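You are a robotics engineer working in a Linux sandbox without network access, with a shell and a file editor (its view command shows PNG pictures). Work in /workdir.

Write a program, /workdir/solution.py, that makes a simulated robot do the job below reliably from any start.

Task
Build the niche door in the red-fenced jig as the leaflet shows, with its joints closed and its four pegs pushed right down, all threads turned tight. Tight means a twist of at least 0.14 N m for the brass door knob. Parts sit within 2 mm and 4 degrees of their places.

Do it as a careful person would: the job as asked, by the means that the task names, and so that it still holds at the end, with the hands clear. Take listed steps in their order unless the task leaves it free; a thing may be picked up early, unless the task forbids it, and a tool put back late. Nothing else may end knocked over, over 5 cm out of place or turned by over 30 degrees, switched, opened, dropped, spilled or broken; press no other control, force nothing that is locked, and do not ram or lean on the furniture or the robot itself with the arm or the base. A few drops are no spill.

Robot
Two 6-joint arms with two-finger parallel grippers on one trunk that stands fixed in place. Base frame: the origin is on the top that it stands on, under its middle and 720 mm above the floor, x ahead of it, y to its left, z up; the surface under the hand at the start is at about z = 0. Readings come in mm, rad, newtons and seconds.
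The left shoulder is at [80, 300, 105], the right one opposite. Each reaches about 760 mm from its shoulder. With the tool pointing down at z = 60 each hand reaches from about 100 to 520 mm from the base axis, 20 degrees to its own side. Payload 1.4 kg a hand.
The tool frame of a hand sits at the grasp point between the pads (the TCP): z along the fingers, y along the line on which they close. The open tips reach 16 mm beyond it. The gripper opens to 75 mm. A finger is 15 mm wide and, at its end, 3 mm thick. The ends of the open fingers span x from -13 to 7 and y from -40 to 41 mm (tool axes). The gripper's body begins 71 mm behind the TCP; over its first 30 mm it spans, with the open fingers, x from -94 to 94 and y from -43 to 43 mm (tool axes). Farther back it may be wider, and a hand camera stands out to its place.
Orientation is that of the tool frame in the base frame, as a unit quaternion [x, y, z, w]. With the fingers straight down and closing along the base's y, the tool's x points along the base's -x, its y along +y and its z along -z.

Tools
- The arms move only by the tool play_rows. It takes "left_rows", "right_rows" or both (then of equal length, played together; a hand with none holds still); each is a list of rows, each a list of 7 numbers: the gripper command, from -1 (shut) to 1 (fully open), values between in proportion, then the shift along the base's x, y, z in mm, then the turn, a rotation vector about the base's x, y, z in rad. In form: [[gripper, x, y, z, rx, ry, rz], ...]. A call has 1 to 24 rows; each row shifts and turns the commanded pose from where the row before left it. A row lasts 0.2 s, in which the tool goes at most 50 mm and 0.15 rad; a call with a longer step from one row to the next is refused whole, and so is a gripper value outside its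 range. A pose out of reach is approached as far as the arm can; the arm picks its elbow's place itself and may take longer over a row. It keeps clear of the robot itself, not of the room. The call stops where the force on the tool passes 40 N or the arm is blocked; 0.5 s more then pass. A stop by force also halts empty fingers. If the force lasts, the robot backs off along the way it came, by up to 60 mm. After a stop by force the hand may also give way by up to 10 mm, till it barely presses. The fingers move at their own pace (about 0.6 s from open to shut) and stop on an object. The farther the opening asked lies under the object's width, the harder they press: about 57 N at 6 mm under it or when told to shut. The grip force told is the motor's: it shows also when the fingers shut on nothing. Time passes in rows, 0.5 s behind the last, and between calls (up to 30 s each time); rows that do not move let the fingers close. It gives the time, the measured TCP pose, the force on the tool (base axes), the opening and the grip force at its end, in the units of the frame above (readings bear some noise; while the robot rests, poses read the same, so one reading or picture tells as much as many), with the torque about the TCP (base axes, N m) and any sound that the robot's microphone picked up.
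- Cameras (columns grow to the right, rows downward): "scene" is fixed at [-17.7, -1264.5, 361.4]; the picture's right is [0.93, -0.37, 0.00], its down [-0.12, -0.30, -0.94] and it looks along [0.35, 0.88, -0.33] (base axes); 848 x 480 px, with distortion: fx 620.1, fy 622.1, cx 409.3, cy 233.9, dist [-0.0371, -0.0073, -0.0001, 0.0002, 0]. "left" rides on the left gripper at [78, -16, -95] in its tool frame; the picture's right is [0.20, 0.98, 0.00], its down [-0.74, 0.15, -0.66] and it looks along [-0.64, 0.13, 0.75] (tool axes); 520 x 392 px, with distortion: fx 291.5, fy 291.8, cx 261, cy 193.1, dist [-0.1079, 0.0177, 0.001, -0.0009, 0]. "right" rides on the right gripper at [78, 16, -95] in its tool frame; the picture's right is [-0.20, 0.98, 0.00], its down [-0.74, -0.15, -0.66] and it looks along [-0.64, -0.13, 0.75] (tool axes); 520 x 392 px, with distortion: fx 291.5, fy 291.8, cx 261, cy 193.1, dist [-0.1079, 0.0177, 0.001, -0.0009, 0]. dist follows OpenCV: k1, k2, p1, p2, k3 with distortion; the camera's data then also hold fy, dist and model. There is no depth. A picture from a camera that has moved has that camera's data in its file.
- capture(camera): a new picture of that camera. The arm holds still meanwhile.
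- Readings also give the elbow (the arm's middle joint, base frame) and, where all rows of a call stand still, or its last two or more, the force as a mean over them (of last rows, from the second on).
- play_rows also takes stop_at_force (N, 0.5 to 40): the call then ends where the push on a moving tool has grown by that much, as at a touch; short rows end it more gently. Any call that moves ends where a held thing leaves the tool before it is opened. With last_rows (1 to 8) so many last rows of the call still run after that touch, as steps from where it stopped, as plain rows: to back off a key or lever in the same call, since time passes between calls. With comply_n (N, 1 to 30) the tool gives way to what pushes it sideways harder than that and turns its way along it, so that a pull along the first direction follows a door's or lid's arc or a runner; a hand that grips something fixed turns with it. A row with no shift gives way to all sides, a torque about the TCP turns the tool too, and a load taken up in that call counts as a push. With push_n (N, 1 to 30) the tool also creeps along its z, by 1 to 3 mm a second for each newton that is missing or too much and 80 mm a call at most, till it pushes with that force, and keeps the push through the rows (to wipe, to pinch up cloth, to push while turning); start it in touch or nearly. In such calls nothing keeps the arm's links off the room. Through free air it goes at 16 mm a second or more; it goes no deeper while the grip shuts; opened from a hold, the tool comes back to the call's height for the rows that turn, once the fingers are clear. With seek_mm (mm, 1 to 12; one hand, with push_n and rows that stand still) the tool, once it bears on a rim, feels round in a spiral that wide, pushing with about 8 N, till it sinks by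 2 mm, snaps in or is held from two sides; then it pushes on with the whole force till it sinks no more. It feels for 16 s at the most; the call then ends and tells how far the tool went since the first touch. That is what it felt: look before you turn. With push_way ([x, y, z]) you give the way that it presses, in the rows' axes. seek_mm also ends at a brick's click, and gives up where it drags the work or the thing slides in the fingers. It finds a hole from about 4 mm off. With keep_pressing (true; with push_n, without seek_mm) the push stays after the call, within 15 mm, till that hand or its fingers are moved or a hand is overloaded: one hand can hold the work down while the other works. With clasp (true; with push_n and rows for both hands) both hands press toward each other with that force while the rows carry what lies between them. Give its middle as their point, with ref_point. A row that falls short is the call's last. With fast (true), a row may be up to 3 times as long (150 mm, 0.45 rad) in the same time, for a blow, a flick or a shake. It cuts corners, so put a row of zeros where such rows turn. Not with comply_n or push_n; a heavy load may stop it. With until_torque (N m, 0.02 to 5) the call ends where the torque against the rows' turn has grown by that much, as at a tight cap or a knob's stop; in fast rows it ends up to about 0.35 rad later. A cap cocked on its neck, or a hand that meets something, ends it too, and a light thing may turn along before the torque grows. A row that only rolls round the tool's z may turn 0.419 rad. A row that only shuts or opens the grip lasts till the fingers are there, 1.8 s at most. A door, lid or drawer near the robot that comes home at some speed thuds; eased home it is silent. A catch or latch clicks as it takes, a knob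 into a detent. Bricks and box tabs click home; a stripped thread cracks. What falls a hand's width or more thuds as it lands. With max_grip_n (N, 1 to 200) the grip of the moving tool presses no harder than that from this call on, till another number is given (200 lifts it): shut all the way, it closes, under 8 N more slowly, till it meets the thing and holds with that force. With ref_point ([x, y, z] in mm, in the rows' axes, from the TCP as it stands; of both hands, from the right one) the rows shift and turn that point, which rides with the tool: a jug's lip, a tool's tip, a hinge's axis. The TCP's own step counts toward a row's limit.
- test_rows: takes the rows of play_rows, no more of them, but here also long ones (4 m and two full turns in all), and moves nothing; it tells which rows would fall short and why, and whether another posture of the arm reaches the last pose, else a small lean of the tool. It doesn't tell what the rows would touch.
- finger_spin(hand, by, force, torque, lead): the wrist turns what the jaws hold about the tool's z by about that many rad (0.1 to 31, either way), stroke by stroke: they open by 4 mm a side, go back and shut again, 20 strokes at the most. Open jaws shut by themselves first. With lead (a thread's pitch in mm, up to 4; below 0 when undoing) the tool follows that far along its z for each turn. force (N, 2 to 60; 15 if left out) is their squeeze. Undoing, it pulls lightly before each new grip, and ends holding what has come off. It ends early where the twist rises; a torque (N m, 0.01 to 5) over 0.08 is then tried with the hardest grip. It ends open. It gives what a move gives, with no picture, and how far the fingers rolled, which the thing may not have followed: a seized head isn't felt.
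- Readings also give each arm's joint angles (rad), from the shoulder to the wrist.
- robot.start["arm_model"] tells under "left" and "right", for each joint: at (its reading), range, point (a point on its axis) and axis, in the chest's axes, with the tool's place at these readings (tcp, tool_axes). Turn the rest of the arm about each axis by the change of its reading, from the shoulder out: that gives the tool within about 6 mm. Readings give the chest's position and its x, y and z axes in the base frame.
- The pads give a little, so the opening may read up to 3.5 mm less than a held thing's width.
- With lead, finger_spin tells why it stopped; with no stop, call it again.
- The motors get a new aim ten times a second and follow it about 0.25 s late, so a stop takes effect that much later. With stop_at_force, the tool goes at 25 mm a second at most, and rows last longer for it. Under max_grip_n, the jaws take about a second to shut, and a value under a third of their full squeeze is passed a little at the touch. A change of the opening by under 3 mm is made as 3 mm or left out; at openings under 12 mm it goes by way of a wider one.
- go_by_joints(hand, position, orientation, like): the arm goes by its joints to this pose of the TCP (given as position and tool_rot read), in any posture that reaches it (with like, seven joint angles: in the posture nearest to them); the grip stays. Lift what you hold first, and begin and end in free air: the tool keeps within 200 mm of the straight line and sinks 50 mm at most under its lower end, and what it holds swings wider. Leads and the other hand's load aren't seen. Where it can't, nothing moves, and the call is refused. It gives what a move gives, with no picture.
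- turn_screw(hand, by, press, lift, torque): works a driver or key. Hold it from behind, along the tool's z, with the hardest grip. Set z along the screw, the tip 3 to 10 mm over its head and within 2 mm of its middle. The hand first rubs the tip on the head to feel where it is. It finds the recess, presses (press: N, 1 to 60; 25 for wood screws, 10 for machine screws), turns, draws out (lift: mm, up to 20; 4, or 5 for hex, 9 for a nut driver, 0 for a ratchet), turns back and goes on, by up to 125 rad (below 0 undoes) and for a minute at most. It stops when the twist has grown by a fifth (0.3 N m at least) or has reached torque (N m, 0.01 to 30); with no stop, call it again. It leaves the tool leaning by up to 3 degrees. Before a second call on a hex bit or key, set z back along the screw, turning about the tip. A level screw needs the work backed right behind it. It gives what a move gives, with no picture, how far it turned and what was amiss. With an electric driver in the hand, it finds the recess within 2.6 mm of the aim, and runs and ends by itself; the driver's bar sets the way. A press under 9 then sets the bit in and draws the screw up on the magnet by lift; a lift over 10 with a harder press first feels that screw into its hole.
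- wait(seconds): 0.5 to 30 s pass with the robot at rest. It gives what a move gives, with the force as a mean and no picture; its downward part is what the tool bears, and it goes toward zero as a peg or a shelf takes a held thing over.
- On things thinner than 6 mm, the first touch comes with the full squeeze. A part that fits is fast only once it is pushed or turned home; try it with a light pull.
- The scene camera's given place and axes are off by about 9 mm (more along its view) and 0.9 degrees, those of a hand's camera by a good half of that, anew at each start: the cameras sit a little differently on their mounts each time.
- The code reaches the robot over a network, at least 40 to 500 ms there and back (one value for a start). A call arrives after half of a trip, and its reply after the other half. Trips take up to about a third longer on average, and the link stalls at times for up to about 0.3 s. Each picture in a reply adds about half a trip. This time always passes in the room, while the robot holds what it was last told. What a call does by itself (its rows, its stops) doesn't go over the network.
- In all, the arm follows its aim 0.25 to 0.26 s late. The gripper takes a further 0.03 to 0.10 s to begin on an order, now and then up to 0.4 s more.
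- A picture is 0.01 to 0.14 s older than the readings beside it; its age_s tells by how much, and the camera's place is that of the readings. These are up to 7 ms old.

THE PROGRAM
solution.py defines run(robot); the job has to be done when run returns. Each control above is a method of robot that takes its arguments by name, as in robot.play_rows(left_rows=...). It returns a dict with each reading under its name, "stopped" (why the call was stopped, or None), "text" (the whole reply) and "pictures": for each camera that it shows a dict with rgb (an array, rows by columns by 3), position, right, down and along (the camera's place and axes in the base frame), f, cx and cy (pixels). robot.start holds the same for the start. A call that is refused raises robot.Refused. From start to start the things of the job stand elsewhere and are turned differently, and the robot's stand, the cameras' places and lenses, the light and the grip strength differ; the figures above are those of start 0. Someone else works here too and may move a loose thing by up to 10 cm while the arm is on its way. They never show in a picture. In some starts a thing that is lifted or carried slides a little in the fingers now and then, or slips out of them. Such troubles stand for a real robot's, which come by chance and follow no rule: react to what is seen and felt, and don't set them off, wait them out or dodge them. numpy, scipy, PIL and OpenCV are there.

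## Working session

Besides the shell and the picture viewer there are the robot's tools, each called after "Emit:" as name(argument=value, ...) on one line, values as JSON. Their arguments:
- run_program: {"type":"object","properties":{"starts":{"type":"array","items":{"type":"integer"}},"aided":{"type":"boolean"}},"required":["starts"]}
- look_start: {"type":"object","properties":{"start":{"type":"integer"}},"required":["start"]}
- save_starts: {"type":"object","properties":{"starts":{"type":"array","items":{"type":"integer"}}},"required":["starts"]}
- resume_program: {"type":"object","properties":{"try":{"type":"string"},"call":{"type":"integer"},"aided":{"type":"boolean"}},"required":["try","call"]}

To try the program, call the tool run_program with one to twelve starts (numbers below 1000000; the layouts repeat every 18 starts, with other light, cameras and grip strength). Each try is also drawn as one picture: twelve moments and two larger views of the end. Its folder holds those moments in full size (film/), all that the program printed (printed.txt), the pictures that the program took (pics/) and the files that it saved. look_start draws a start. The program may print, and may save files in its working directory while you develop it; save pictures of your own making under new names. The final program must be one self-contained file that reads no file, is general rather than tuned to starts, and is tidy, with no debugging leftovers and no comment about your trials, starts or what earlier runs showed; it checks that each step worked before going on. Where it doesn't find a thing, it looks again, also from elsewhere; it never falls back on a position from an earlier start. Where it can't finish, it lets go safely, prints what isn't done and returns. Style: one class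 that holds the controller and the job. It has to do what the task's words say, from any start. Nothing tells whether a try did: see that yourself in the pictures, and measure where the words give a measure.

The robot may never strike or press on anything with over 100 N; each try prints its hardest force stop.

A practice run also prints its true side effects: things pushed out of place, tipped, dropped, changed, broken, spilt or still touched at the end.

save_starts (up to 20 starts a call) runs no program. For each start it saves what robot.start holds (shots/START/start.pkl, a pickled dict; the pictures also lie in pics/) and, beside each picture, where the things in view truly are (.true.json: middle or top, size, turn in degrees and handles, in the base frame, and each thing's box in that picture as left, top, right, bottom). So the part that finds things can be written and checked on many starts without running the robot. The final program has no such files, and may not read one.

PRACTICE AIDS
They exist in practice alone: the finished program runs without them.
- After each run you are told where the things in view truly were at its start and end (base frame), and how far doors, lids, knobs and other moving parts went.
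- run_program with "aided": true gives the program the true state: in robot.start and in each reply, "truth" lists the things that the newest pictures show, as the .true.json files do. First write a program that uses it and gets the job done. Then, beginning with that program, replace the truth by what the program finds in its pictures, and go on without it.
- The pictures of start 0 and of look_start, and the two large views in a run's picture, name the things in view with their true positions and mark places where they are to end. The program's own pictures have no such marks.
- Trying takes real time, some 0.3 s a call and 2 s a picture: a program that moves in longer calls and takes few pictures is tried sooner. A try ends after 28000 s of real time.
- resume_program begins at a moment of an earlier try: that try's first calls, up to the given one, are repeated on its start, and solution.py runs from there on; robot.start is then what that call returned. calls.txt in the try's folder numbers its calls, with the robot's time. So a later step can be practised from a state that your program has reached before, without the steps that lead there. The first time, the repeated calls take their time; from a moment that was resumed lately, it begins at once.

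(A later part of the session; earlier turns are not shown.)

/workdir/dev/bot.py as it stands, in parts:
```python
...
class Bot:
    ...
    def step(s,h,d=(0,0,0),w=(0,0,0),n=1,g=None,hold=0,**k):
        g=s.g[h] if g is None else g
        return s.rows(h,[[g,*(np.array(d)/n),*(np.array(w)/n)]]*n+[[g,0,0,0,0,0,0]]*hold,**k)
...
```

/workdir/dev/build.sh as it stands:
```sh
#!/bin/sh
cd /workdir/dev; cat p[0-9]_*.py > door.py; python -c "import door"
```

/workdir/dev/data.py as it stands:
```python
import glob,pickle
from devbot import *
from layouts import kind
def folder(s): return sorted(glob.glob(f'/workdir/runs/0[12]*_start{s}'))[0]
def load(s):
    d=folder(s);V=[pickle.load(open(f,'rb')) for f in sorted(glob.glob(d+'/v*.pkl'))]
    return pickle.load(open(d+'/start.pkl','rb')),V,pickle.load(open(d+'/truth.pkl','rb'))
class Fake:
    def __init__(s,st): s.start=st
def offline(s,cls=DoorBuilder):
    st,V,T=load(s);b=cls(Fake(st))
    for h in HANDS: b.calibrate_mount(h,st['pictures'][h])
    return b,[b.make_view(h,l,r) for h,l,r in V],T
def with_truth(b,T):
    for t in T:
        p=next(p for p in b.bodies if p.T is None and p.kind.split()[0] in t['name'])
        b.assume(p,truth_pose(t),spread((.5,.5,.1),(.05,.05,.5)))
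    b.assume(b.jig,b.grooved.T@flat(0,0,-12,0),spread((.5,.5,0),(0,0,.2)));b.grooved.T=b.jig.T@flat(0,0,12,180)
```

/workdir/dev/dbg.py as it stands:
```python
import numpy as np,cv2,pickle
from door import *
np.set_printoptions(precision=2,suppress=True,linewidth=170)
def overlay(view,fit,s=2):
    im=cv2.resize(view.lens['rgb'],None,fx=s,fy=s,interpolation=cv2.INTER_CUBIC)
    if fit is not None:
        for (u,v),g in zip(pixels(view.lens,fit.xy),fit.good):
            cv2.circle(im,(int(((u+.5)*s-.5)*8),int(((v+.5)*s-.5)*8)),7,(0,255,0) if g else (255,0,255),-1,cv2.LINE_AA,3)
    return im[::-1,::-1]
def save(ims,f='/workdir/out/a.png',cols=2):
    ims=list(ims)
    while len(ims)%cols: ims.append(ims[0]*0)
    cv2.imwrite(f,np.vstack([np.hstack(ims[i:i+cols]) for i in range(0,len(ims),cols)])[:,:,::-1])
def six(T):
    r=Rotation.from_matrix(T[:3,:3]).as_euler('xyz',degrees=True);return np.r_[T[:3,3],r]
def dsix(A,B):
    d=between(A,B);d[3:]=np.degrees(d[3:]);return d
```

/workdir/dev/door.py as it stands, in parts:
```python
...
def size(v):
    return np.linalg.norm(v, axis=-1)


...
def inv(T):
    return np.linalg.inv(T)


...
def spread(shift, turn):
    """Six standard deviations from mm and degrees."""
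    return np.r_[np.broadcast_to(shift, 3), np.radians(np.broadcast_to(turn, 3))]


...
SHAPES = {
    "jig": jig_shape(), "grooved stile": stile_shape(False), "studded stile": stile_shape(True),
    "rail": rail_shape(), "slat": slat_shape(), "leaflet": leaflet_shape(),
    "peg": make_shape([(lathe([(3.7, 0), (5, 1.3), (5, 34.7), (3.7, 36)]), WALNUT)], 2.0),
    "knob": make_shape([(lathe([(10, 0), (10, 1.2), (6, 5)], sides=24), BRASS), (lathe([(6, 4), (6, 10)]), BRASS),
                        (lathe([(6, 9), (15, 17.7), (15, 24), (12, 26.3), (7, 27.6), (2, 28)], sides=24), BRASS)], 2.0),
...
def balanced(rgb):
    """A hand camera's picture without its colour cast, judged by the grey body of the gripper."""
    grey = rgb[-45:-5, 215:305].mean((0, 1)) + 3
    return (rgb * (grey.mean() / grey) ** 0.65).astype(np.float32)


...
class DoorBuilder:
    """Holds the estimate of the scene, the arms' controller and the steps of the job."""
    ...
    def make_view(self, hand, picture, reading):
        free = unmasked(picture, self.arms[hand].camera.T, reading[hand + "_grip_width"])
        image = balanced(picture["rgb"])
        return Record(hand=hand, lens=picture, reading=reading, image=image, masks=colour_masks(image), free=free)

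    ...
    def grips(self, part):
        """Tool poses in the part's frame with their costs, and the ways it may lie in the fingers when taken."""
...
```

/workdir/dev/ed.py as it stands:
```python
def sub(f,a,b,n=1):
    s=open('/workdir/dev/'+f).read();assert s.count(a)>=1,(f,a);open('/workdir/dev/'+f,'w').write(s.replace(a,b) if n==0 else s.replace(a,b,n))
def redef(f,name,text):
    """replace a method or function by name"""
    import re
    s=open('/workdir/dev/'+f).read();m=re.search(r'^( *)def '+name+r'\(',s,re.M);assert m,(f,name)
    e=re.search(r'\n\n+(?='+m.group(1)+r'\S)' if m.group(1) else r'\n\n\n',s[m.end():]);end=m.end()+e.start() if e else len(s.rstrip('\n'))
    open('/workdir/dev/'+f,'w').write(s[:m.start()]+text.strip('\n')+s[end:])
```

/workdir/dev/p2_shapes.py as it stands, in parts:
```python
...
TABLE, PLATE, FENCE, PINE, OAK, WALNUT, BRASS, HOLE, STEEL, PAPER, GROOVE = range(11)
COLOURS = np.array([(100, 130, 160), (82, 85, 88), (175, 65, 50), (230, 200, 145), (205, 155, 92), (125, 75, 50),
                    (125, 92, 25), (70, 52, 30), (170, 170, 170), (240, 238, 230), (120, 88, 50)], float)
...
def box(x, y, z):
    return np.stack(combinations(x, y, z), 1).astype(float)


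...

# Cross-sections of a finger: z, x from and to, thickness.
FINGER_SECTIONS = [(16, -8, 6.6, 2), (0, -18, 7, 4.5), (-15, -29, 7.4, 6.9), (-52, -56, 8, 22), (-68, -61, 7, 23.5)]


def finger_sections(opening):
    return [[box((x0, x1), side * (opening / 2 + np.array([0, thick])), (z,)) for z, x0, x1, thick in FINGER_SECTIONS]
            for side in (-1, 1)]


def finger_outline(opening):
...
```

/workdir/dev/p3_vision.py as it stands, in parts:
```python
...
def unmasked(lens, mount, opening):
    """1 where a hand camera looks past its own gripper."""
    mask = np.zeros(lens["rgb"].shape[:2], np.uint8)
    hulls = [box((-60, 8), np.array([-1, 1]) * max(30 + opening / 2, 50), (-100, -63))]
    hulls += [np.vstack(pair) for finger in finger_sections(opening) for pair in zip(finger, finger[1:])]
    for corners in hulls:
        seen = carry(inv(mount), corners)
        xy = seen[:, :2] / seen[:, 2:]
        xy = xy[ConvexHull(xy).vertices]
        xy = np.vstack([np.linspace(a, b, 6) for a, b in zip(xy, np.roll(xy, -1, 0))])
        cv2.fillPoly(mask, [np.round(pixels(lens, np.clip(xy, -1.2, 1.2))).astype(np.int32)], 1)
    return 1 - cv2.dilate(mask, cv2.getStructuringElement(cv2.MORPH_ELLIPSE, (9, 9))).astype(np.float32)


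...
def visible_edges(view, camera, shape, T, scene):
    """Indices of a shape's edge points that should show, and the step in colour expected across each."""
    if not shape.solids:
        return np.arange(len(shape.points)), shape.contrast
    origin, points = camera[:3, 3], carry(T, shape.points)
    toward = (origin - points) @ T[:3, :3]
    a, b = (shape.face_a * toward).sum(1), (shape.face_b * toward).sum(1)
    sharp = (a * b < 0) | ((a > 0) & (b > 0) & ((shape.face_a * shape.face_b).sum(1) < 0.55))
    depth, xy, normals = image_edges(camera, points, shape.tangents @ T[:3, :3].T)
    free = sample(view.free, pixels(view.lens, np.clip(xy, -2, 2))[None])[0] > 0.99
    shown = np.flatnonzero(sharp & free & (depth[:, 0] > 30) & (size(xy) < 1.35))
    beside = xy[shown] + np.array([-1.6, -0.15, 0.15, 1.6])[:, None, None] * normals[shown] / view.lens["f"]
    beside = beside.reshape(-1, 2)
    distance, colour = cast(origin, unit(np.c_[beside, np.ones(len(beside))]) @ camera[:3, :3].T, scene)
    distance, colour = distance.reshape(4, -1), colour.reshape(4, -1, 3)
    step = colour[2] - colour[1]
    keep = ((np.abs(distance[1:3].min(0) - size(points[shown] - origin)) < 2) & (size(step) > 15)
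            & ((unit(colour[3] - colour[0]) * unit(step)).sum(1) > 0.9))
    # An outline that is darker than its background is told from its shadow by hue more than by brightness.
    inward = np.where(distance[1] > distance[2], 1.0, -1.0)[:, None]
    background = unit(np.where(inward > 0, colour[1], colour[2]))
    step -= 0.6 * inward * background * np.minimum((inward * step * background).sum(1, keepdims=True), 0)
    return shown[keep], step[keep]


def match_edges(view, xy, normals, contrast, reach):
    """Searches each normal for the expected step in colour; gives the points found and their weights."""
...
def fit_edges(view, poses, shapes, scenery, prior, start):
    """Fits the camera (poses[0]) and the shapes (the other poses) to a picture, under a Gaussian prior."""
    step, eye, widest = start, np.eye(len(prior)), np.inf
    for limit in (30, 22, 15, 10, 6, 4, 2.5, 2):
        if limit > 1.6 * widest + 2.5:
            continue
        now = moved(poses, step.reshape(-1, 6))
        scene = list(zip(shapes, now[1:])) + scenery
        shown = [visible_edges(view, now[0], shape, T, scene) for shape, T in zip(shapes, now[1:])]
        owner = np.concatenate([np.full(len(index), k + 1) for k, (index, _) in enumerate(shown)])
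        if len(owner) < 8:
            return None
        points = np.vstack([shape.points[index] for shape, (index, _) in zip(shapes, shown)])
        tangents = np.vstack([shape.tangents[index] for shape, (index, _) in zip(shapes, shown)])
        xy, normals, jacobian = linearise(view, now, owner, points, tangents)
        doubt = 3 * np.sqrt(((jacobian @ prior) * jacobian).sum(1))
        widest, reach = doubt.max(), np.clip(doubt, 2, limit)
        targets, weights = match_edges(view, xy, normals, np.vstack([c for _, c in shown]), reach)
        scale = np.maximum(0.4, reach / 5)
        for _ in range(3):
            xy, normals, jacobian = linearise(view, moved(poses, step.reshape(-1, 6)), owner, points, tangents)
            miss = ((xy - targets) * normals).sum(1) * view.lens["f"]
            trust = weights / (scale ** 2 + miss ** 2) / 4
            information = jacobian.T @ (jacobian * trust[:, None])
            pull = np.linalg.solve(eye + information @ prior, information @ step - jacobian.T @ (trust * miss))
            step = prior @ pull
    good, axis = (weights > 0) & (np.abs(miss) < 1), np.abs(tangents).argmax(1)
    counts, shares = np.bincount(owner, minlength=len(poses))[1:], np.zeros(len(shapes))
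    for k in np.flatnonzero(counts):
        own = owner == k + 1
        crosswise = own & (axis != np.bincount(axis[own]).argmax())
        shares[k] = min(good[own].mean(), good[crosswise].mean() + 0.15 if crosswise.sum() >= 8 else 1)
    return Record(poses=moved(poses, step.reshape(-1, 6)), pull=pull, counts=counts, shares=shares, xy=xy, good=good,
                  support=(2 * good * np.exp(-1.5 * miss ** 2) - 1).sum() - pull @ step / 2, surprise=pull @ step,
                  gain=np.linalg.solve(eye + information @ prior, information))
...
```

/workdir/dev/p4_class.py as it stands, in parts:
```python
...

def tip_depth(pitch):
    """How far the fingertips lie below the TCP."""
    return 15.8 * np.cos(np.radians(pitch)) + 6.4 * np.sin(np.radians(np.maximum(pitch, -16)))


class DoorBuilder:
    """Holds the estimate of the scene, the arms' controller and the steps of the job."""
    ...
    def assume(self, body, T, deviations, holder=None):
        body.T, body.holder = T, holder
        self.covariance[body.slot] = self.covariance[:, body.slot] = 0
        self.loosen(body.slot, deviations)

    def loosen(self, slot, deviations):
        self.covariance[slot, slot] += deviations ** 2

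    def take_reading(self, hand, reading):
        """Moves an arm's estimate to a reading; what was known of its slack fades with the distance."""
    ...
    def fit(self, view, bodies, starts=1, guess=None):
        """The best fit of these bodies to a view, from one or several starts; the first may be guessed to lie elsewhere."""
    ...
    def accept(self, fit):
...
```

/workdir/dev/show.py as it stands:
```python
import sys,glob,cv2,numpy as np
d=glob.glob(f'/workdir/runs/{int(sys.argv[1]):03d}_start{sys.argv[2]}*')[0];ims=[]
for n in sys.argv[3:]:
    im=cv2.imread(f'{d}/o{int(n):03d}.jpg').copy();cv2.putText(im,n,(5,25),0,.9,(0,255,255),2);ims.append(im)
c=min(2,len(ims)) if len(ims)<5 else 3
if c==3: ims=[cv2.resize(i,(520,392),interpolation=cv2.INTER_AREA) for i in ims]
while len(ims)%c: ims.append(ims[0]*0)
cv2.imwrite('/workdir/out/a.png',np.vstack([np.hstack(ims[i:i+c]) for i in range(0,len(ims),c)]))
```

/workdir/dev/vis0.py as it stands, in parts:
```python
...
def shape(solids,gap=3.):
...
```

Emit:
resume_program(try="022_start0", call=116, aided=true)

```text
start 0: the program ran to its end; ended at 1376 s after 619 calls; force stops 0; side effects: door knob stile is still touched; door knob is still touched; picture: runs/023_start0/film.png
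truly, at the start (base frame, mm): studded door stile middle [337.0, -512.0, 15.0], turned -79.0 degrees; door rail middle [310.0, -600.0, 10.0], turned -2.0 degrees; door rail middle [280.0, -754.0, 10.0], turned -103.0 degrees; beadboard slat middle [243.0, -61.0, 8.0], turned -82.0 degrees; beadboard slat middle [284.0, 61.0, 8.0], turned -94.0 degrees; beadboard slat middle [192.0, 174.0, 8.0], turned 88.0 degrees; walnut peg middle [522.0, 174.0, 18.0], turned -54.0 degrees; walnut peg middle [383.0, -108.0, 18.0], turned -110.0 degrees; walnut peg middle [508.0, 61.0, 18.0], turned -119.0 degrees; walnut peg middle [516.0, -39.0, 18.0], turned 147.0 degrees; brass door knob middle [555.0, -568.0, 14.0], turned -93.0 degrees; grooved door stile middle [340.0, -167.0, 22.0], turned -90.0 degrees; leaflet middle [630.0, -311.0, 133.0], turned -94.0 degrees
truly, at the end (base frame, mm): studded door stile middle [338.0, -363.0, 27.0], turned -91.0 degrees; door rail middle [441.0, -266.0, 22.0], turned 90.0 degrees; door rail middle [237.0, -265.0, 22.0], turned -90.0 degrees; beadboard slat middle [339.0, -212.0, 20.0], turned -90.0 degrees; beadboard slat middle [339.0, -262.0, 20.0], turned -90.0 degrees; beadboard slat middle [339.0, -312.0, 20.0], turned -90.0 degrees; walnut peg middle [236.0, -173.0, 32.0], turned -119.0 degrees; walnut peg middle [235.0, -356.0, 32.0], turned 73.0 degrees; walnut peg middle [442.0, -358.0, 32.0], turned 105.0 degrees; brass door knob middle [338.0, -363.0, 45.0], turned -57.0 degrees; grooved door stile middle [339.0, -167.0, 22.0], turned -90.0 degrees; leaflet middle [630.0, -311.0, 133.0], turned -94.0 degrees
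slat 1 [-0.4 -0.1  0.1 -0.   0.  -0.2]
slat 2 [-0.1  0.9  0.1 -0.   0.   0. ]
search slat [195. 176.  -0.]
found [196. 176.  -0.  -0.   0. 178.]
slat 3 [-0.3  0.9  0.1 -0.   0.   0.2]
studded stile [ 0.   0.1  0.   0.  -0.  -0. ]
hold peg False [0. 0. 0. 0. 0. 0.]
depth [-1.6  1.3 -2.5  0.   0.   0. ]
peg 1 [ -0.2   0.8  -2.3  -0.    0.  135. ]
depth [ 0.8  0.1 -2.6  0.   0.   0. ]
peg 2 [  0.4  -1.4  -1.3   0.    0.  -75. ]
depth [ 0.4  0.3 -2.5  0.   0.   0. ]
peg 3 [ 0.7 -0.7 -1.2  0.   0.   0. ]
depth [ 0.9 -0.2 -1.9  0.   0.   0. ]
peg 4 [  0.4  -0.5  -2.1  -0.    0.  -15. ]
depth [0.6 0.  5.9 0.  0.  0. ]
stroke 23 0.00 [   0.6   -0.3    5.1   -0.3   -0.2 -129.7]
stroke 24 0.01 [  -1.5   -1.2    3.4   -0.6   -0.2 -129.6]
stroke 24 0.04 [  -0.4    2.     3.5   -0.6   -0.1 -129.2]
stroke 24 0.03 [  -1.6    1.5    2.8   -0.2   -0.2 -129.1]
stroke 24 0.07 [  -1.6    1.8    2.5    0.3   -0.1 -128.6]
stroke 24 0.03 [  -0.8    2.2    1.3   -0.5    0.5 -128.1]
stroke 24 0.03 [  -0.1    2.     1.1   -0.5    0.7 -127.3]
stroke 24 0.05 [  -0.4    0.4    0.3   -0.4    0.8 -126.6]
stroke 24 0.05 [  -0.5    1.3   -0.2   -0.4    0.7 -126.5]
stroke 24 0.06 [  -0.9    0.4   -0.2    0.1    0.2 -125.5]
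stroke 24 0.05 [  -0.9    1.1   -0.5   -0.3    0.  -125.2]
stroke 24 0.06 [  -1.9   -0.4   -3.4    0.    -0.3 -124.3]
stroke 24 0.09 [  -2.5   -0.4   -6.2    0.4   -0.6 -123.6]
stroke 24 0.16 [  -3.1    1.2   -9.3   -0.2    0.7 -123. ]
knob [  -3.1    1.2   -9.3   -0.2    0.7 -123. ]
```

View /workdir/runs/023_start0/film.png

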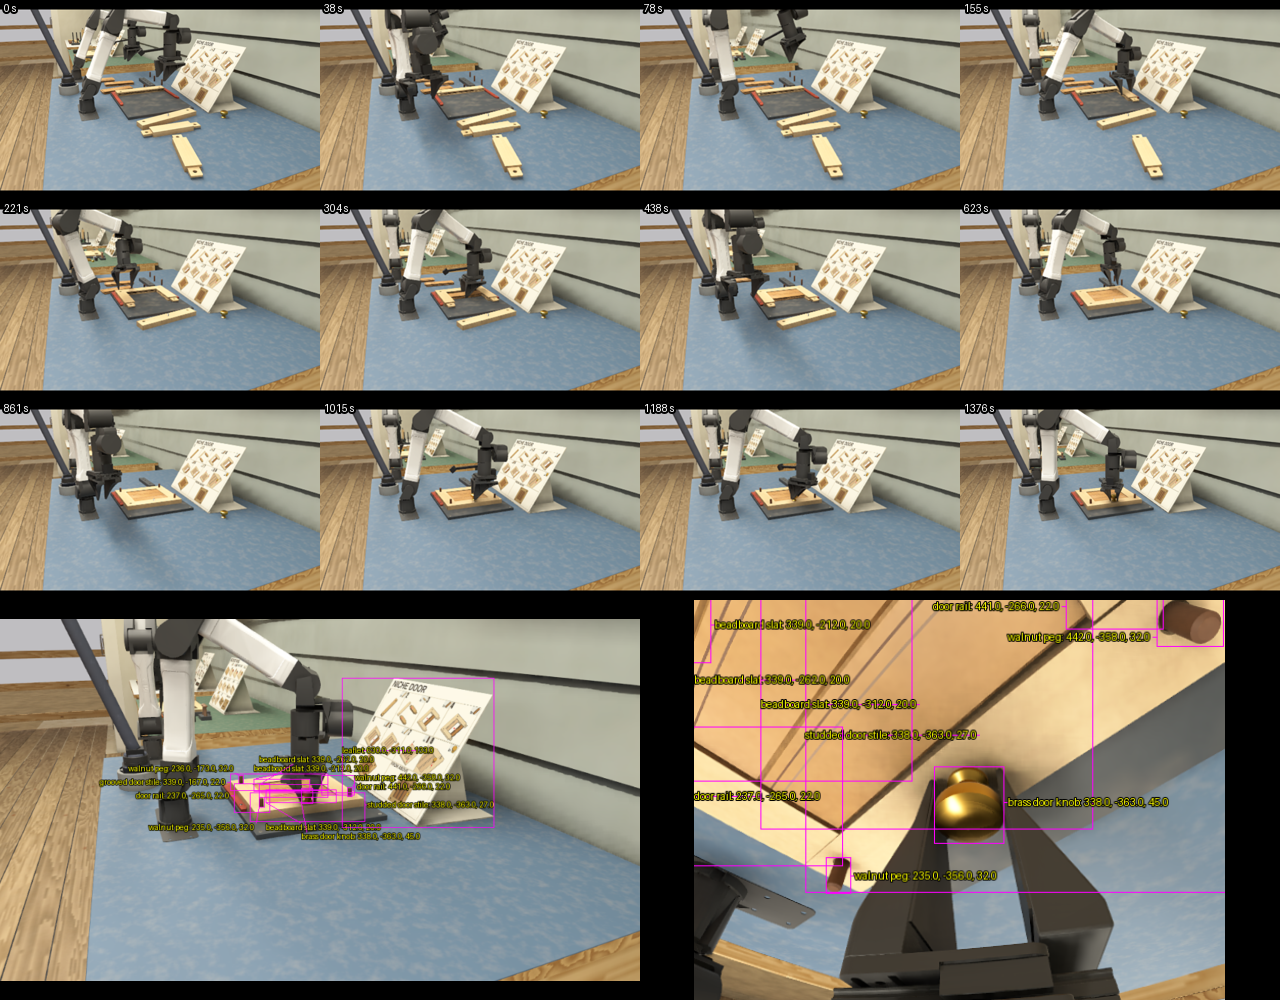

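```bash
cd /workdir; L=runs/023_start0/log.txt; grep -n "checkpoint" $L | tr '\n' ' '; grep "twist" $L | cut -c4-14 | tr '\n' ' ' | sed 's/twist//g'; echo; grep -B8 -A3 "^search\|hold peg False" $L | cut -c1-260; awk '/checkpoint slat1/,/checkpoint slat2/' $L | grep lean | cut -c1-110 | head -24
```

```text
1:checkpoint slat1 call 116 124:checkpoint slat2 call 190 209:checkpoint slat3 call 242 319:checkpoint studdedstile call 312 400:checkpoint peg1 call 364 452:checkpoint peg2 call 402 512:checkpoint peg3 call 445 570:checkpoint peg4 call 488 641:checkpoint knob call 545 697:checkpoint stud call 590 906:checkpoint seated call 735  0.04   0.01   0.00   0.05   0.05   0.01   0.05   0.05   0.04   0.02   0.03   0.03   0.06   0.04   0.07   0.07   0.02   0.03   0.02   0.08   0.03   0.02   0.08   0.05   0.08   0.07   0.05   0.04   0.06   0.06   0.03   0.13   0.05   0.06   0.13   0.06   0.04   0.18   0.09   0.12   0.12   0.16  
#249 t416.4 r n3 g1.00 d[  0.59   0.69 -24.37   0.33   0.26  -0.09]  -> [199.  166.5  31.5] F[0.1 1.3 0.9] w74.7 
      weak [('slat', 336, 0.23)]
#250 look r dtool [0. 0. 0. 0. 0. 0.] NOFIT
#251 t418.2 r n3 g1.00 d[ 0.45 -0.8  34.98 -0.    0.   -0.  ]  -> [198.8 164.   60.9] F[-0.6  0.4 -1.6] w75.0 
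plan slat [195.09 176.14 177.75] right cost 2.5 goal 0 rest None take [ 1.87  0.   17.12  0.   12.    0.  ] 0.0 s
#252 t419.6 r n3 g1.00 d[ 0.71  1.16 -1.11  0.28  0.27  0.03]  -> [199.8 165.4  63.3] F[0.1 1.7 0.5] w75.0 
      weak [('slat', 337, 0.32)]
#253 look r dtool [0. 0. 0. 0. 0. 0.] NOFIT
search slat [195. 176.  -0.]
#254 t425.7 r n24 g1.00 d[ 218.43 -487.38   28.76    8.64   -1.8  -122.88]  -> [ 419.5 -321.    91.9] F[1.4 0.  0.1] w75.0 
#255 t431.3 r n24 g1.00 d[-307.52 -179.25   38.62    1.22   -8.01 -128.49]  -> [ 111.8 -501.   131. ] F[ 0.2  1.5 -0.6] w75.0 
#256 t432.4 r n2 g1.00 d[-10.73   3.49   1.6   -0.12  -0.35  -5.35]  -> [ 101.3 -497.4  133. ] F[0.3 0.  0.5] w75.0 
--
#372 t632.6 r n1 g-0.20 d[-1.97 -2.02 -5.43 -0.01  0.37  0.43]  -> [ 384.6 -112.7   37.5] F[0.5 0.4 0.4] w30.1 
#373 t633.6 r n1 g-0.20 d[ 0.63  0.2   0.49  0.27 -0.15  0.16]  -> [ 385.7 -113.    36.1] F[1.1 2.  0.1] w30.1 
#374 t634.5 r n1 g-0.20 d[-0.2   0.38  1.56  0.04 -0.05 -0.06]  -> [ 384.4 -112.8   36.2] F[ 0.5  0.  -0.9] w30.1 
#375 t635.5 r n1 g-0.20 d[ 0.78  0.19  1.47  0.28 -0.17 -0.12]  -> [ 385.5 -110.7   38.9] F[ 1.7  0.7 -0.4] w30.1 
#376 t636.6 r n1 g-1.00 d[0. 0. 0. 0. 0. 0.] {'max_grip_n': 200} -> [ 384.9 -111.1   38.3] F[-2.3 -1.2  0.3] w7.8 
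#377 t637.8 r n2 g-1.00 d[ 0.07 -0.25 20.02  0.    0.   -0.  ]  -> [ 385.7 -111.9   57.4] F[ 0.2  0.1 -0.1] w7.8 
#378 t639.8 r n6 g-1.00 d[ 56.37 -64.6   29.63   0.6    0.3    6.05]  -> [ 441.7 -175.8   87. ] F[ 0.4  0.1 -0.9] w7.8 
#379 look r dtool [-0.2   0.13  0.29  0.06 -0.04  0.07] [('jig', 304, 0.92), ('groo', 188, 0.98), ('leaf', 19, 1.0), ('rail', 24, 1.0), ('rail', 72, 1.0), ('slat', 77, 0.7), ('slat', 200, 0.93), ('slat', 241, 0.75), ('peg', 52, 1.0), ('peg', 52, 1.0), ('peg', 
hold peg False [0. 0. 0. 0. 0. 0.]
#380 t642.8 r n2 g-1.00 d[  0.56  -1.27 -12.24  -0.18   0.06   0.04]  -> [ 444.  -177.    79.2] F[-0.4 -0.9  0.6] w7.8 
#381 t643.8 r n1 g-1.00 d[-1.32 -0.05 -3.31 -0.26  0.38 -0.  ]  -> [ 442.5 -177.5   74.8] F[0.3 0.9 1.2] w7.8 
#382 t644.8 r n1 g-1.00 d[-0.21  0.33  0.01 -0.21  0.26 -0.07]  -> [ 441.6 -178.8   73.1] F[-2.2 -0.4 -0.2] w7.8 
  lean [   0.  -166.2    0. ] [ 0  0 -2] 0.0 [   1.1 -166.3    2.1   -0.    -0.4    0. ]
  lean [   0.  -163.2    0. ] [-1.  0. -2.] 3.0 [  -2.4 -163.7   -1.4   -0.2    0.3    2.2]
  lean [   0.  -159.7    0. ] [-1.4  1.5 -2. ] 3.0 [  -2.5 -161.2   -2.    -0.5    0.6    2.5]
  lean [   0.  -157.2    0. ] [-1.4  1.5 -2. ] 3.0 [  -2.5 -159.    -1.9   -0.4    0.7    2.9]
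  lean [   0. -155.    0.] [-1.4  1.5 -2. ] 3.0 [  -2.4 -158.4   -1.9   -0.5    0.6    2.9]
  lean [   0.  -154.4    0. ] [-1.4  2.5 -2. ] 3.0 [  -2.4 -154.7   -2.5    0.     0.7    2.9]
  lean [   0.  -150.7    0. ] [-1.4  1.5 -2. ] 3.0 [  -2.3 -153.8   -2.3   -0.4    0.4    3.1]
  lean [   0.  -149.8    0. ] [-1.4  2.5 -2. ] 3.0 [  -2.5 -150.4   -2.8   -0.3    0.7    3. ]
  lean [   0.  -146.4    0. ] [-1.4  1.5 -2. ] 3.0 [  -2.6 -148.5   -3.    -0.5    0.7    3.2]
  lean [   0.  -144.5    0. ] [-1.4  1.5 -2. ] 3.0 [  -2.5 -148.2   -2.8   -0.5    0.6    3.2]
  lean [   0.  -144.2    0. ] [-1.4  2.5 -2. ] 3.0 [  -2.3 -147.8   -2.9   -0.6    0.3    3.3]
  lean [   0.  -143.8    0. ] [ 2.   1.5 -2. ] 1.0 [   0.5 -148.1   -3.3   -1.1   -0.1    2.7]
  lean [   0.  -144.1    0. ] [ 2.   2.5 -2. ] 1.0 [   0.6 -147.9   -3.2   -1.1   -0.2    2.6]
  lean [   0.  -163.2    0. ] [ 1.  0. -2.] -3.0 [   1.8 -157.6   -2.4    0.5   -0.7   -2.1]
  lean [   0.  -153.6    0. ] [ 1.4  1.5 -2. ] -3.0 [   3.  -154.6   -2.6   -0.    -0.9   -2.2]
  lean [   0.  -150.6    0. ] [ 1.4  1.5 -2. ] -3.0 [   3.3 -152.5   -2.9   -0.3   -0.8   -2.4]
  lean [   0.  -148.5    0. ] [ 1.4  1.5 -2. ] -3.0 [   3.4 -152.3   -3.1   -0.7   -0.8   -2.4]
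  lean [   0.  -148.3    0. ] [ 1.4  2.5 -2. ] -3.0 [   3.1 -149.    -2.9   -0.4   -0.8   -2.4]
  lean [   0. -145.    0.] [ 1.4  1.5 -2. ] -3.0 [   3.1 -148.    -3.2   -0.9   -0.8   -2.8]
  lean [   0. -144.    0.] [ 1.4  2.5 -2. ] -3.0 [   2.9 -146.7   -3.3   -0.7   -0.7   -2.9]
  lean [   0.  -142.7    0. ] [-2.   1.5 -2. ] -1.0 [  -1.2 -143.7   -3.    -0.5    0.1   -1.1]
  lean [   0.  -141.2    0. ] [-2.   1.5 -2. ] -1.0 [  -1.2 -143.5   -2.8   -0.5    0.1   -1.1]
  lean [   0.  -141.2    0. ] [-2.   2.5 -2. ] -1.0 [  -1.9 -142.1   -2.9   -0.5   -0.    -1. ]
  lean [   0.  -126.1    0. ] [ 0.   1.5 -2. ] 0.0 [  -0.3 -131.3   -3.5   -1.5    0.     0.2]
```

```bash
cd /workdir; python dev/show.py 23 0 250 253 379 246; grep -n "#24[0-9] look" runs/023_start0/log.txt | cut -c1-200; grep "#379 look" runs/023_start0/log.txt;  grep -B3 "#379 look" runs/023_start0/log.txt | grep weak
```

```text
206:#242 look r dtool [ 0.5   0.26 -0.42  0.07 -0.08  0.14] [('jig', 70, 0.83), ('groo', 98, 0.98), ('stud', 188, 0.99), ('knob', 48, 1.0), ('leaf', 45, 1.0), ('rail', 16, 1.0), ('rail', 87, 0.94), ('
214:#246 look r dtool [ 0.06 -0.07 -0.59 -0.12  0.02 -0.  ] [('slat', 342, 0.76)]
#379 look r dtool [-0.2   0.13  0.29  0.06 -0.04  0.07] [('jig', 304, 0.92), ('groo', 188, 0.98), ('leaf', 19, 1.0), ('rail', 24, 1.0), ('rail', 72, 1.0), ('slat', 77, 0.7), ('slat', 200, 0.93), ('slat', 241, 0.75), ('peg', 52, 1.0), ('peg', 52, 1.0), ('peg', 50, 1.0)]
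```

View /workdir/out/a.png

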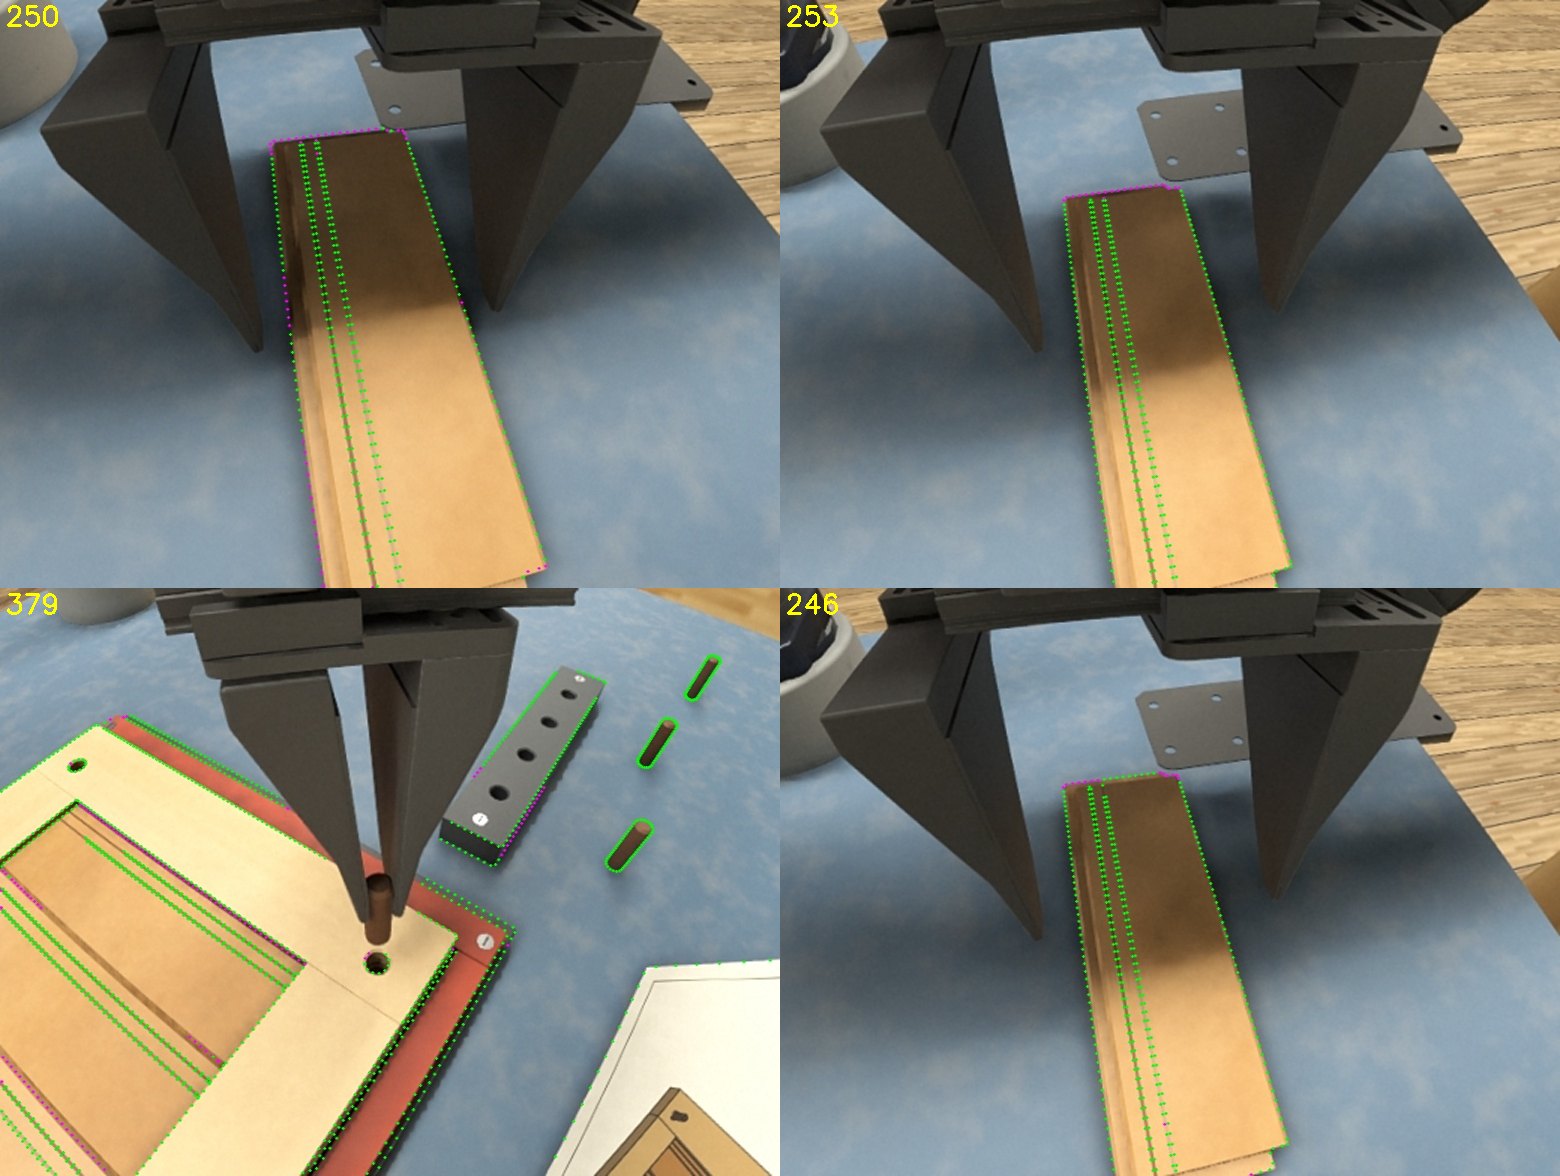

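```bash
cd /workdir/dev; cat > t9.py <<'E'
from devbot import *
import glob
def cp(run,name):
    d=glob.glob(f'/workdir/runs/{run:03d}_*')[0] if isinstance(run,int) else '/workdir/runs/'+run
    b=DoorBuilder.__new__(DoorBuilder);n,s=pickle.load(open(f'{d}/cp_{name}.pkl','rb'));b.__dict__.update(s)
    for p in b.bodies:
        if p.kind in SHAPES: p.shape=SHAPES[p.kind]
    def view(k):
        h,l,r=pickle.load(open(f'{d}/v{k:03d}.pkl','rb'));return b.make_view(h,l,r)
    return b,view
if __name__=='__main__':
    b,view=cp(23,'peg1');ims=[]
    for k,box_ in((379,(200,100,330,230)),(250,(230,260,360,350))):
        v=view(k);im=v.lens['rgb'].copy();x0,y0,x1,y1=box_
        big=cv2.resize(np.clip((im[y0:y1,x0:x1]/255.)**.7*255,0,255).astype(np.uint8),(780,780*(y1-y0)//(x1-x0)),interpolation=cv2.INTER_CUBIC);m=cv2.resize(v.free[y0:y1,x0:x1],big.shape[1::-1],interpolation=cv2.INTER_NEAREST)
        big[cv2.Canny((m*255).astype(np.uint8),50,100)>0]=(255,255,0);ims.append(np.pad(big,((0,780-len(big)),(0,0),(0,0))))
    save(ims)
E
python t9.py
```

```text
(no output)
```

View /workdir/out/a.png

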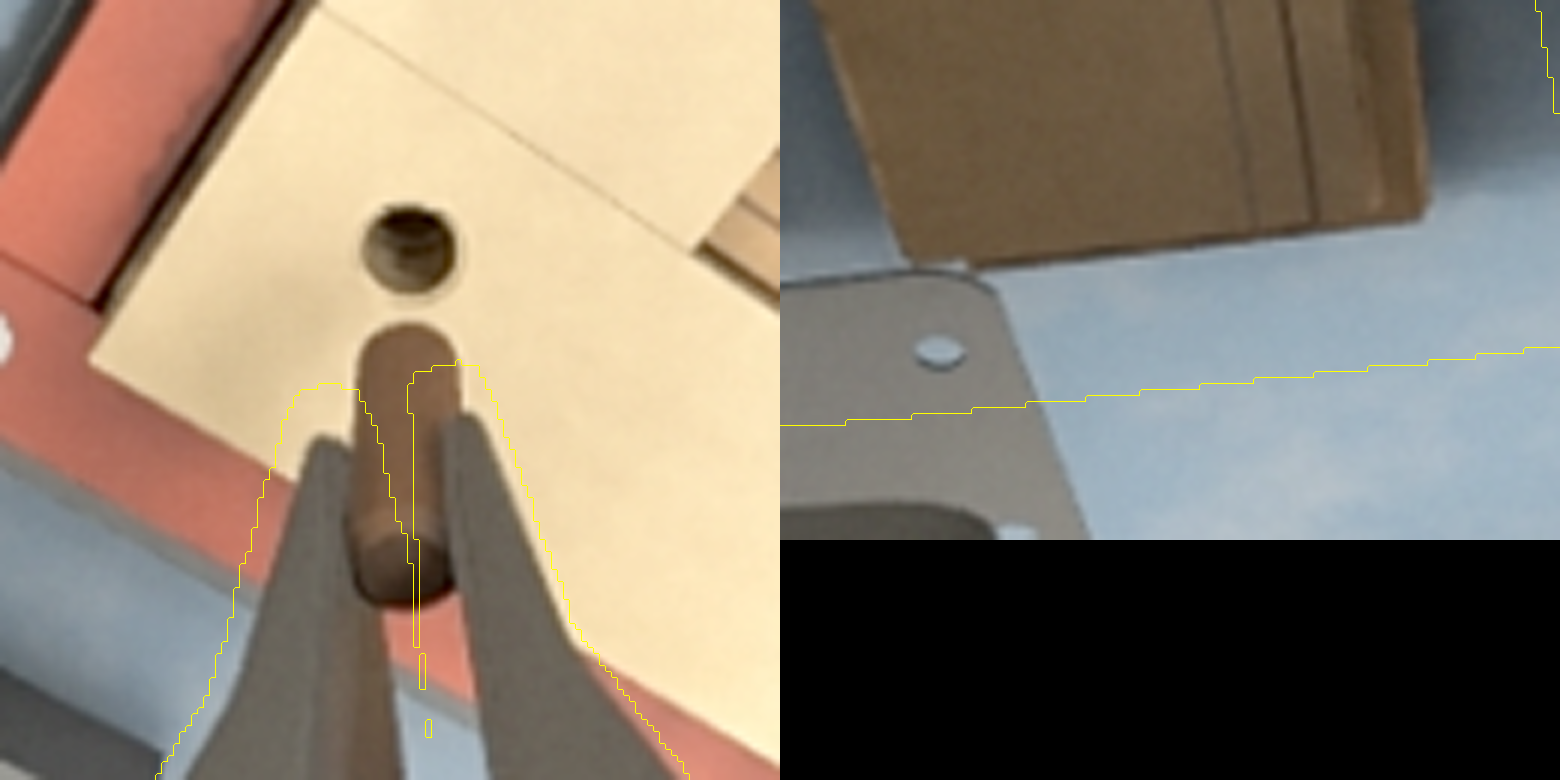

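```bash
cd /workdir/dev; cat > t10.py <<'E'
from data import *
for s in range(18,36):
    st,V,T=load(s);o=[]
    for h in HANDS:
        C=[]
        for hh,l,r in V:
            if hh!=h: continue
            im=balanced(l['rgb'])[:250:4,::4].reshape(-1,3);k=(im[:,2]>im[:,0]*1.12)&(im.mean(1)>60)
            if k.mean()>.3: C.append(np.median(im[k],0))
        C=np.array(C);m=np.median(C,0);o+=[m.round(),(C[:,2]/C[:,0]).mean().round(2),(C[:,2]/C[:,0]).std().round(2),len(C)]
    print(s,*o)
E
python t10.py
```

```text
18 [100. 122. 141.] 1.41 0.02 9 [107. 124. 141.] 1.34 0.03 13
19 [ 92. 112. 132.] 1.44 0.03 9 [ 95. 111. 129.] 1.4 0.05 16
20 [103. 122. 144.] 1.39 0.03 16 [ 87. 105. 123.] 1.42 0.03 13
21 [100. 121. 144.] 1.44 0.02 10 [103. 127. 151.] 1.43 0.04 16
22 [107. 128. 150.] 1.41 0.04 17 [105. 129. 151.] 1.42 0.05 14
23 [117. 142. 165.] 1.39 0.03 16 [128. 155. 179.] 1.4 0.03 15
24 [113. 132. 145.] 1.29 0.03 15 [108. 128. 143.] 1.33 0.03 15
25 [ 89. 109. 127.] 1.44 0.02 15 [ 92. 112. 131.] 1.42 0.05 14
26 [110. 135. 162.] 1.45 0.04 15 [101. 119. 142.] 1.44 0.06 13
27 [130. 151. 175.] 1.35 0.04 15 [ 99. 121. 144.] 1.45 0.05 14
28 [ 92. 110. 127.] 1.39 0.03 11 [ 95. 112. 131.] 1.34 0.03 14
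29 [108. 130. 155.] 1.43 0.04 17 [ 97. 119. 141.] 1.46 0.04 14
30 [106. 128. 147.] 1.39 0.03 14 [102. 126. 146.] 1.39 0.04 14
31 [112. 133. 154.] 1.36 0.03 16 [101. 120. 139.] 1.39 0.03 14
32 [ 89. 111. 131.] 1.47 0.03 10 [ 95. 118. 140.] 1.45 0.06 17
33 [128. 153. 176.] 1.35 0.04 14 [119. 142. 160.] 1.36 0.04 14
34 [108. 126. 145.] 1.36 0.03 15 [111. 133. 155.] 1.4 0.03 13
35 [120. 146. 170.] 1.44 0.04 10 [119. 141. 164.] 1.41 0.05 16
```

```bash
cd /workdir/dev; python - <<'E'
from ed import *
sub('p2_shapes.py','(100, 130, 160)','(105, 126, 147)')
sub('p2_shapes.py','''# Cross-sections of a finger: z, x from and to, thickness.
FINGER_SECTIONS = [(16, -8, 6.6, 2), (0, -18, 7, 4.5), (-15, -29, 7.4, 6.9), (-52, -56, 8, 22), (-68, -61, 7, 23.5)]''',
'''# Cross-sections of a finger: (x, z) of its back and of its front edge, and its thickness.
FINGER_SECTIONS = [((-8.5, 12), (6.5, 16), 2), ((-18, 0), (7, 0), 4.5), ((-29, -15), (7.4, -15), 6.9),
                   ((-56, -52), (8, -52), 22), ((-61, -68), (7, -68), 23.5)]''')
redef('p2_shapes.py','finger_sections','''
def finger_sections(opening):
    return [[np.array([(x, side * (opening / 2 + y), z) for x, z in (back, front) for y in (0, thick)])
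             for back, front, thick in FINGER_SECTIONS] for side in (-1, 1)]
''')
sub('p3_vision.py','hulls = [box((-60, 8), np.array([-1, 1]) * max(30 + opening / 2, 50), (-100, -63))]','hulls = [box((-61, 8), np.array([-1, 1]) * max(31 + opening / 2, 51), (-100, -62))]')
sub('p3_vision.py','cv2.MORPH_ELLIPSE, (9, 9)','cv2.MORPH_ELLIPSE, (5, 5)')
sub('p3_vision.py','''should show, and the step in colour expected across each."""
    if not shape.solids:
        return np.arange(len(shape.points)), shape.contrast''','''should show, and the steps in colour and in hue expected across them."""
    if not shape.solids:
        return np.arange(len(shape.points)), shape.contrast, 0 * shape.contrast''')
sub('p3_vision.py','''    step -= 0.6 * inward * background * np.minimum((inward * step * background).sum(1, keepdims=True), 0)
    return shown[keep], step[keep]''','''    brighter = (inward * step * background).sum(1, keepdims=True)
    hue = step - inward * background * brighter
    step -= 0.6 * inward * background * np.minimum(brighter, 0)
    return shown[keep], step[keep], hue[keep]''')
sub('p3_vision.py','''        owner = np.concatenate([np.full(len(index), k + 1) for k, (index, _) in enumerate(shown)])
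''','''        shown, contrast, hue = zip(*shown)
        owner = np.concatenate([np.full(len(index), k + 1) for k, index in enumerate(shown)])
''')
sub('p3_vision.py','for shape, (index, _) in zip(shapes, shown)','for shape, index in zip(shapes, shown)',0)
sub('p3_vision.py','''        targets, weights = match_edges(view, xy, normals, np.vstack([c for _, c in shown]), reach)
''','''        targets, weights = match_edges(view, xy, normals, np.vstack(contrast), reach)
        shaded = (weights == 0) & (size(np.vstack(hue)) > 50)
        if shaded.any():
            targets[shaded], weights[shaded] = match_edges(view, xy[shaded], normals[shaded], np.vstack(hue)[shaded],
                                                           reach[shaded])
''')
sub('p3_vision.py','''    good, axis = (weights > 0) & (np.abs(miss) < 1), np.abs(tangents).argmax(1)''','''    miss /= np.maximum(1, 0.6 * size(jacobian[:, :3]))
    good, axis = (weights > 0) & (np.abs(miss) < 1), np.abs(tangents).argmax(1)''')
redef('p4_class.py','tip_depth','''
def tip_depth(pitch):
    """How far the fingertips lie below the TCP."""
    cos, sin = np.cos(np.radians(pitch)), np.sin(np.radians(pitch))
    return np.maximum(15.8 * cos + 6.4 * sin, 11.8 * cos - 8.5 * sin)
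''')
E
./build.sh; cat > t11.py <<'E'
from t9 import *
b,view=cp(23,'slat3');ims=[]
for k in(246,250,253):
    v=view(k);b.take_reading(v.hand,v.reading);p=[s for s in b.slats if not s.fitted][0];b.loosen(p.slot,spread((3,3,0),(0,0,2)));f=b.fit(v,[p],4);b.accept(f);print(f.shares,f.counts,six(p.T));ims.append(overlay(v,f,1.5))
b,view=cp(23,'peg1');v=view(379);b.take_reading(v.hand,v.reading);p=min(b.pegs,key=lambda p:p.T[0,3]);b.assume(p,inv(b.grips(p).poses[0]),spread((2,.3,2),(.6,2,.6)),'right')
f=b.fit(v,[p,b.jig,b.grooved],4);print(f.shares,f.counts);b.accept(f);print(six(p.T));ims.append(overlay(v,f,1.5));save(ims)
E
python t11.py
```

```text
[0.94] [342] [195.09 176.14  -0.22  -0.26  -0.05 177.75]
[0.28] [333] [195.95 175.92  -0.21  -0.27  -0.04 177.64]
[0.4] [337] [197.02 175.71  -0.21  -0.28  -0.04 177.56]
[0.36 0.93 0.94] [ 14 308 137]
[  -1.32    0.     37.46  179.97   -0.02 -180.  ]
```

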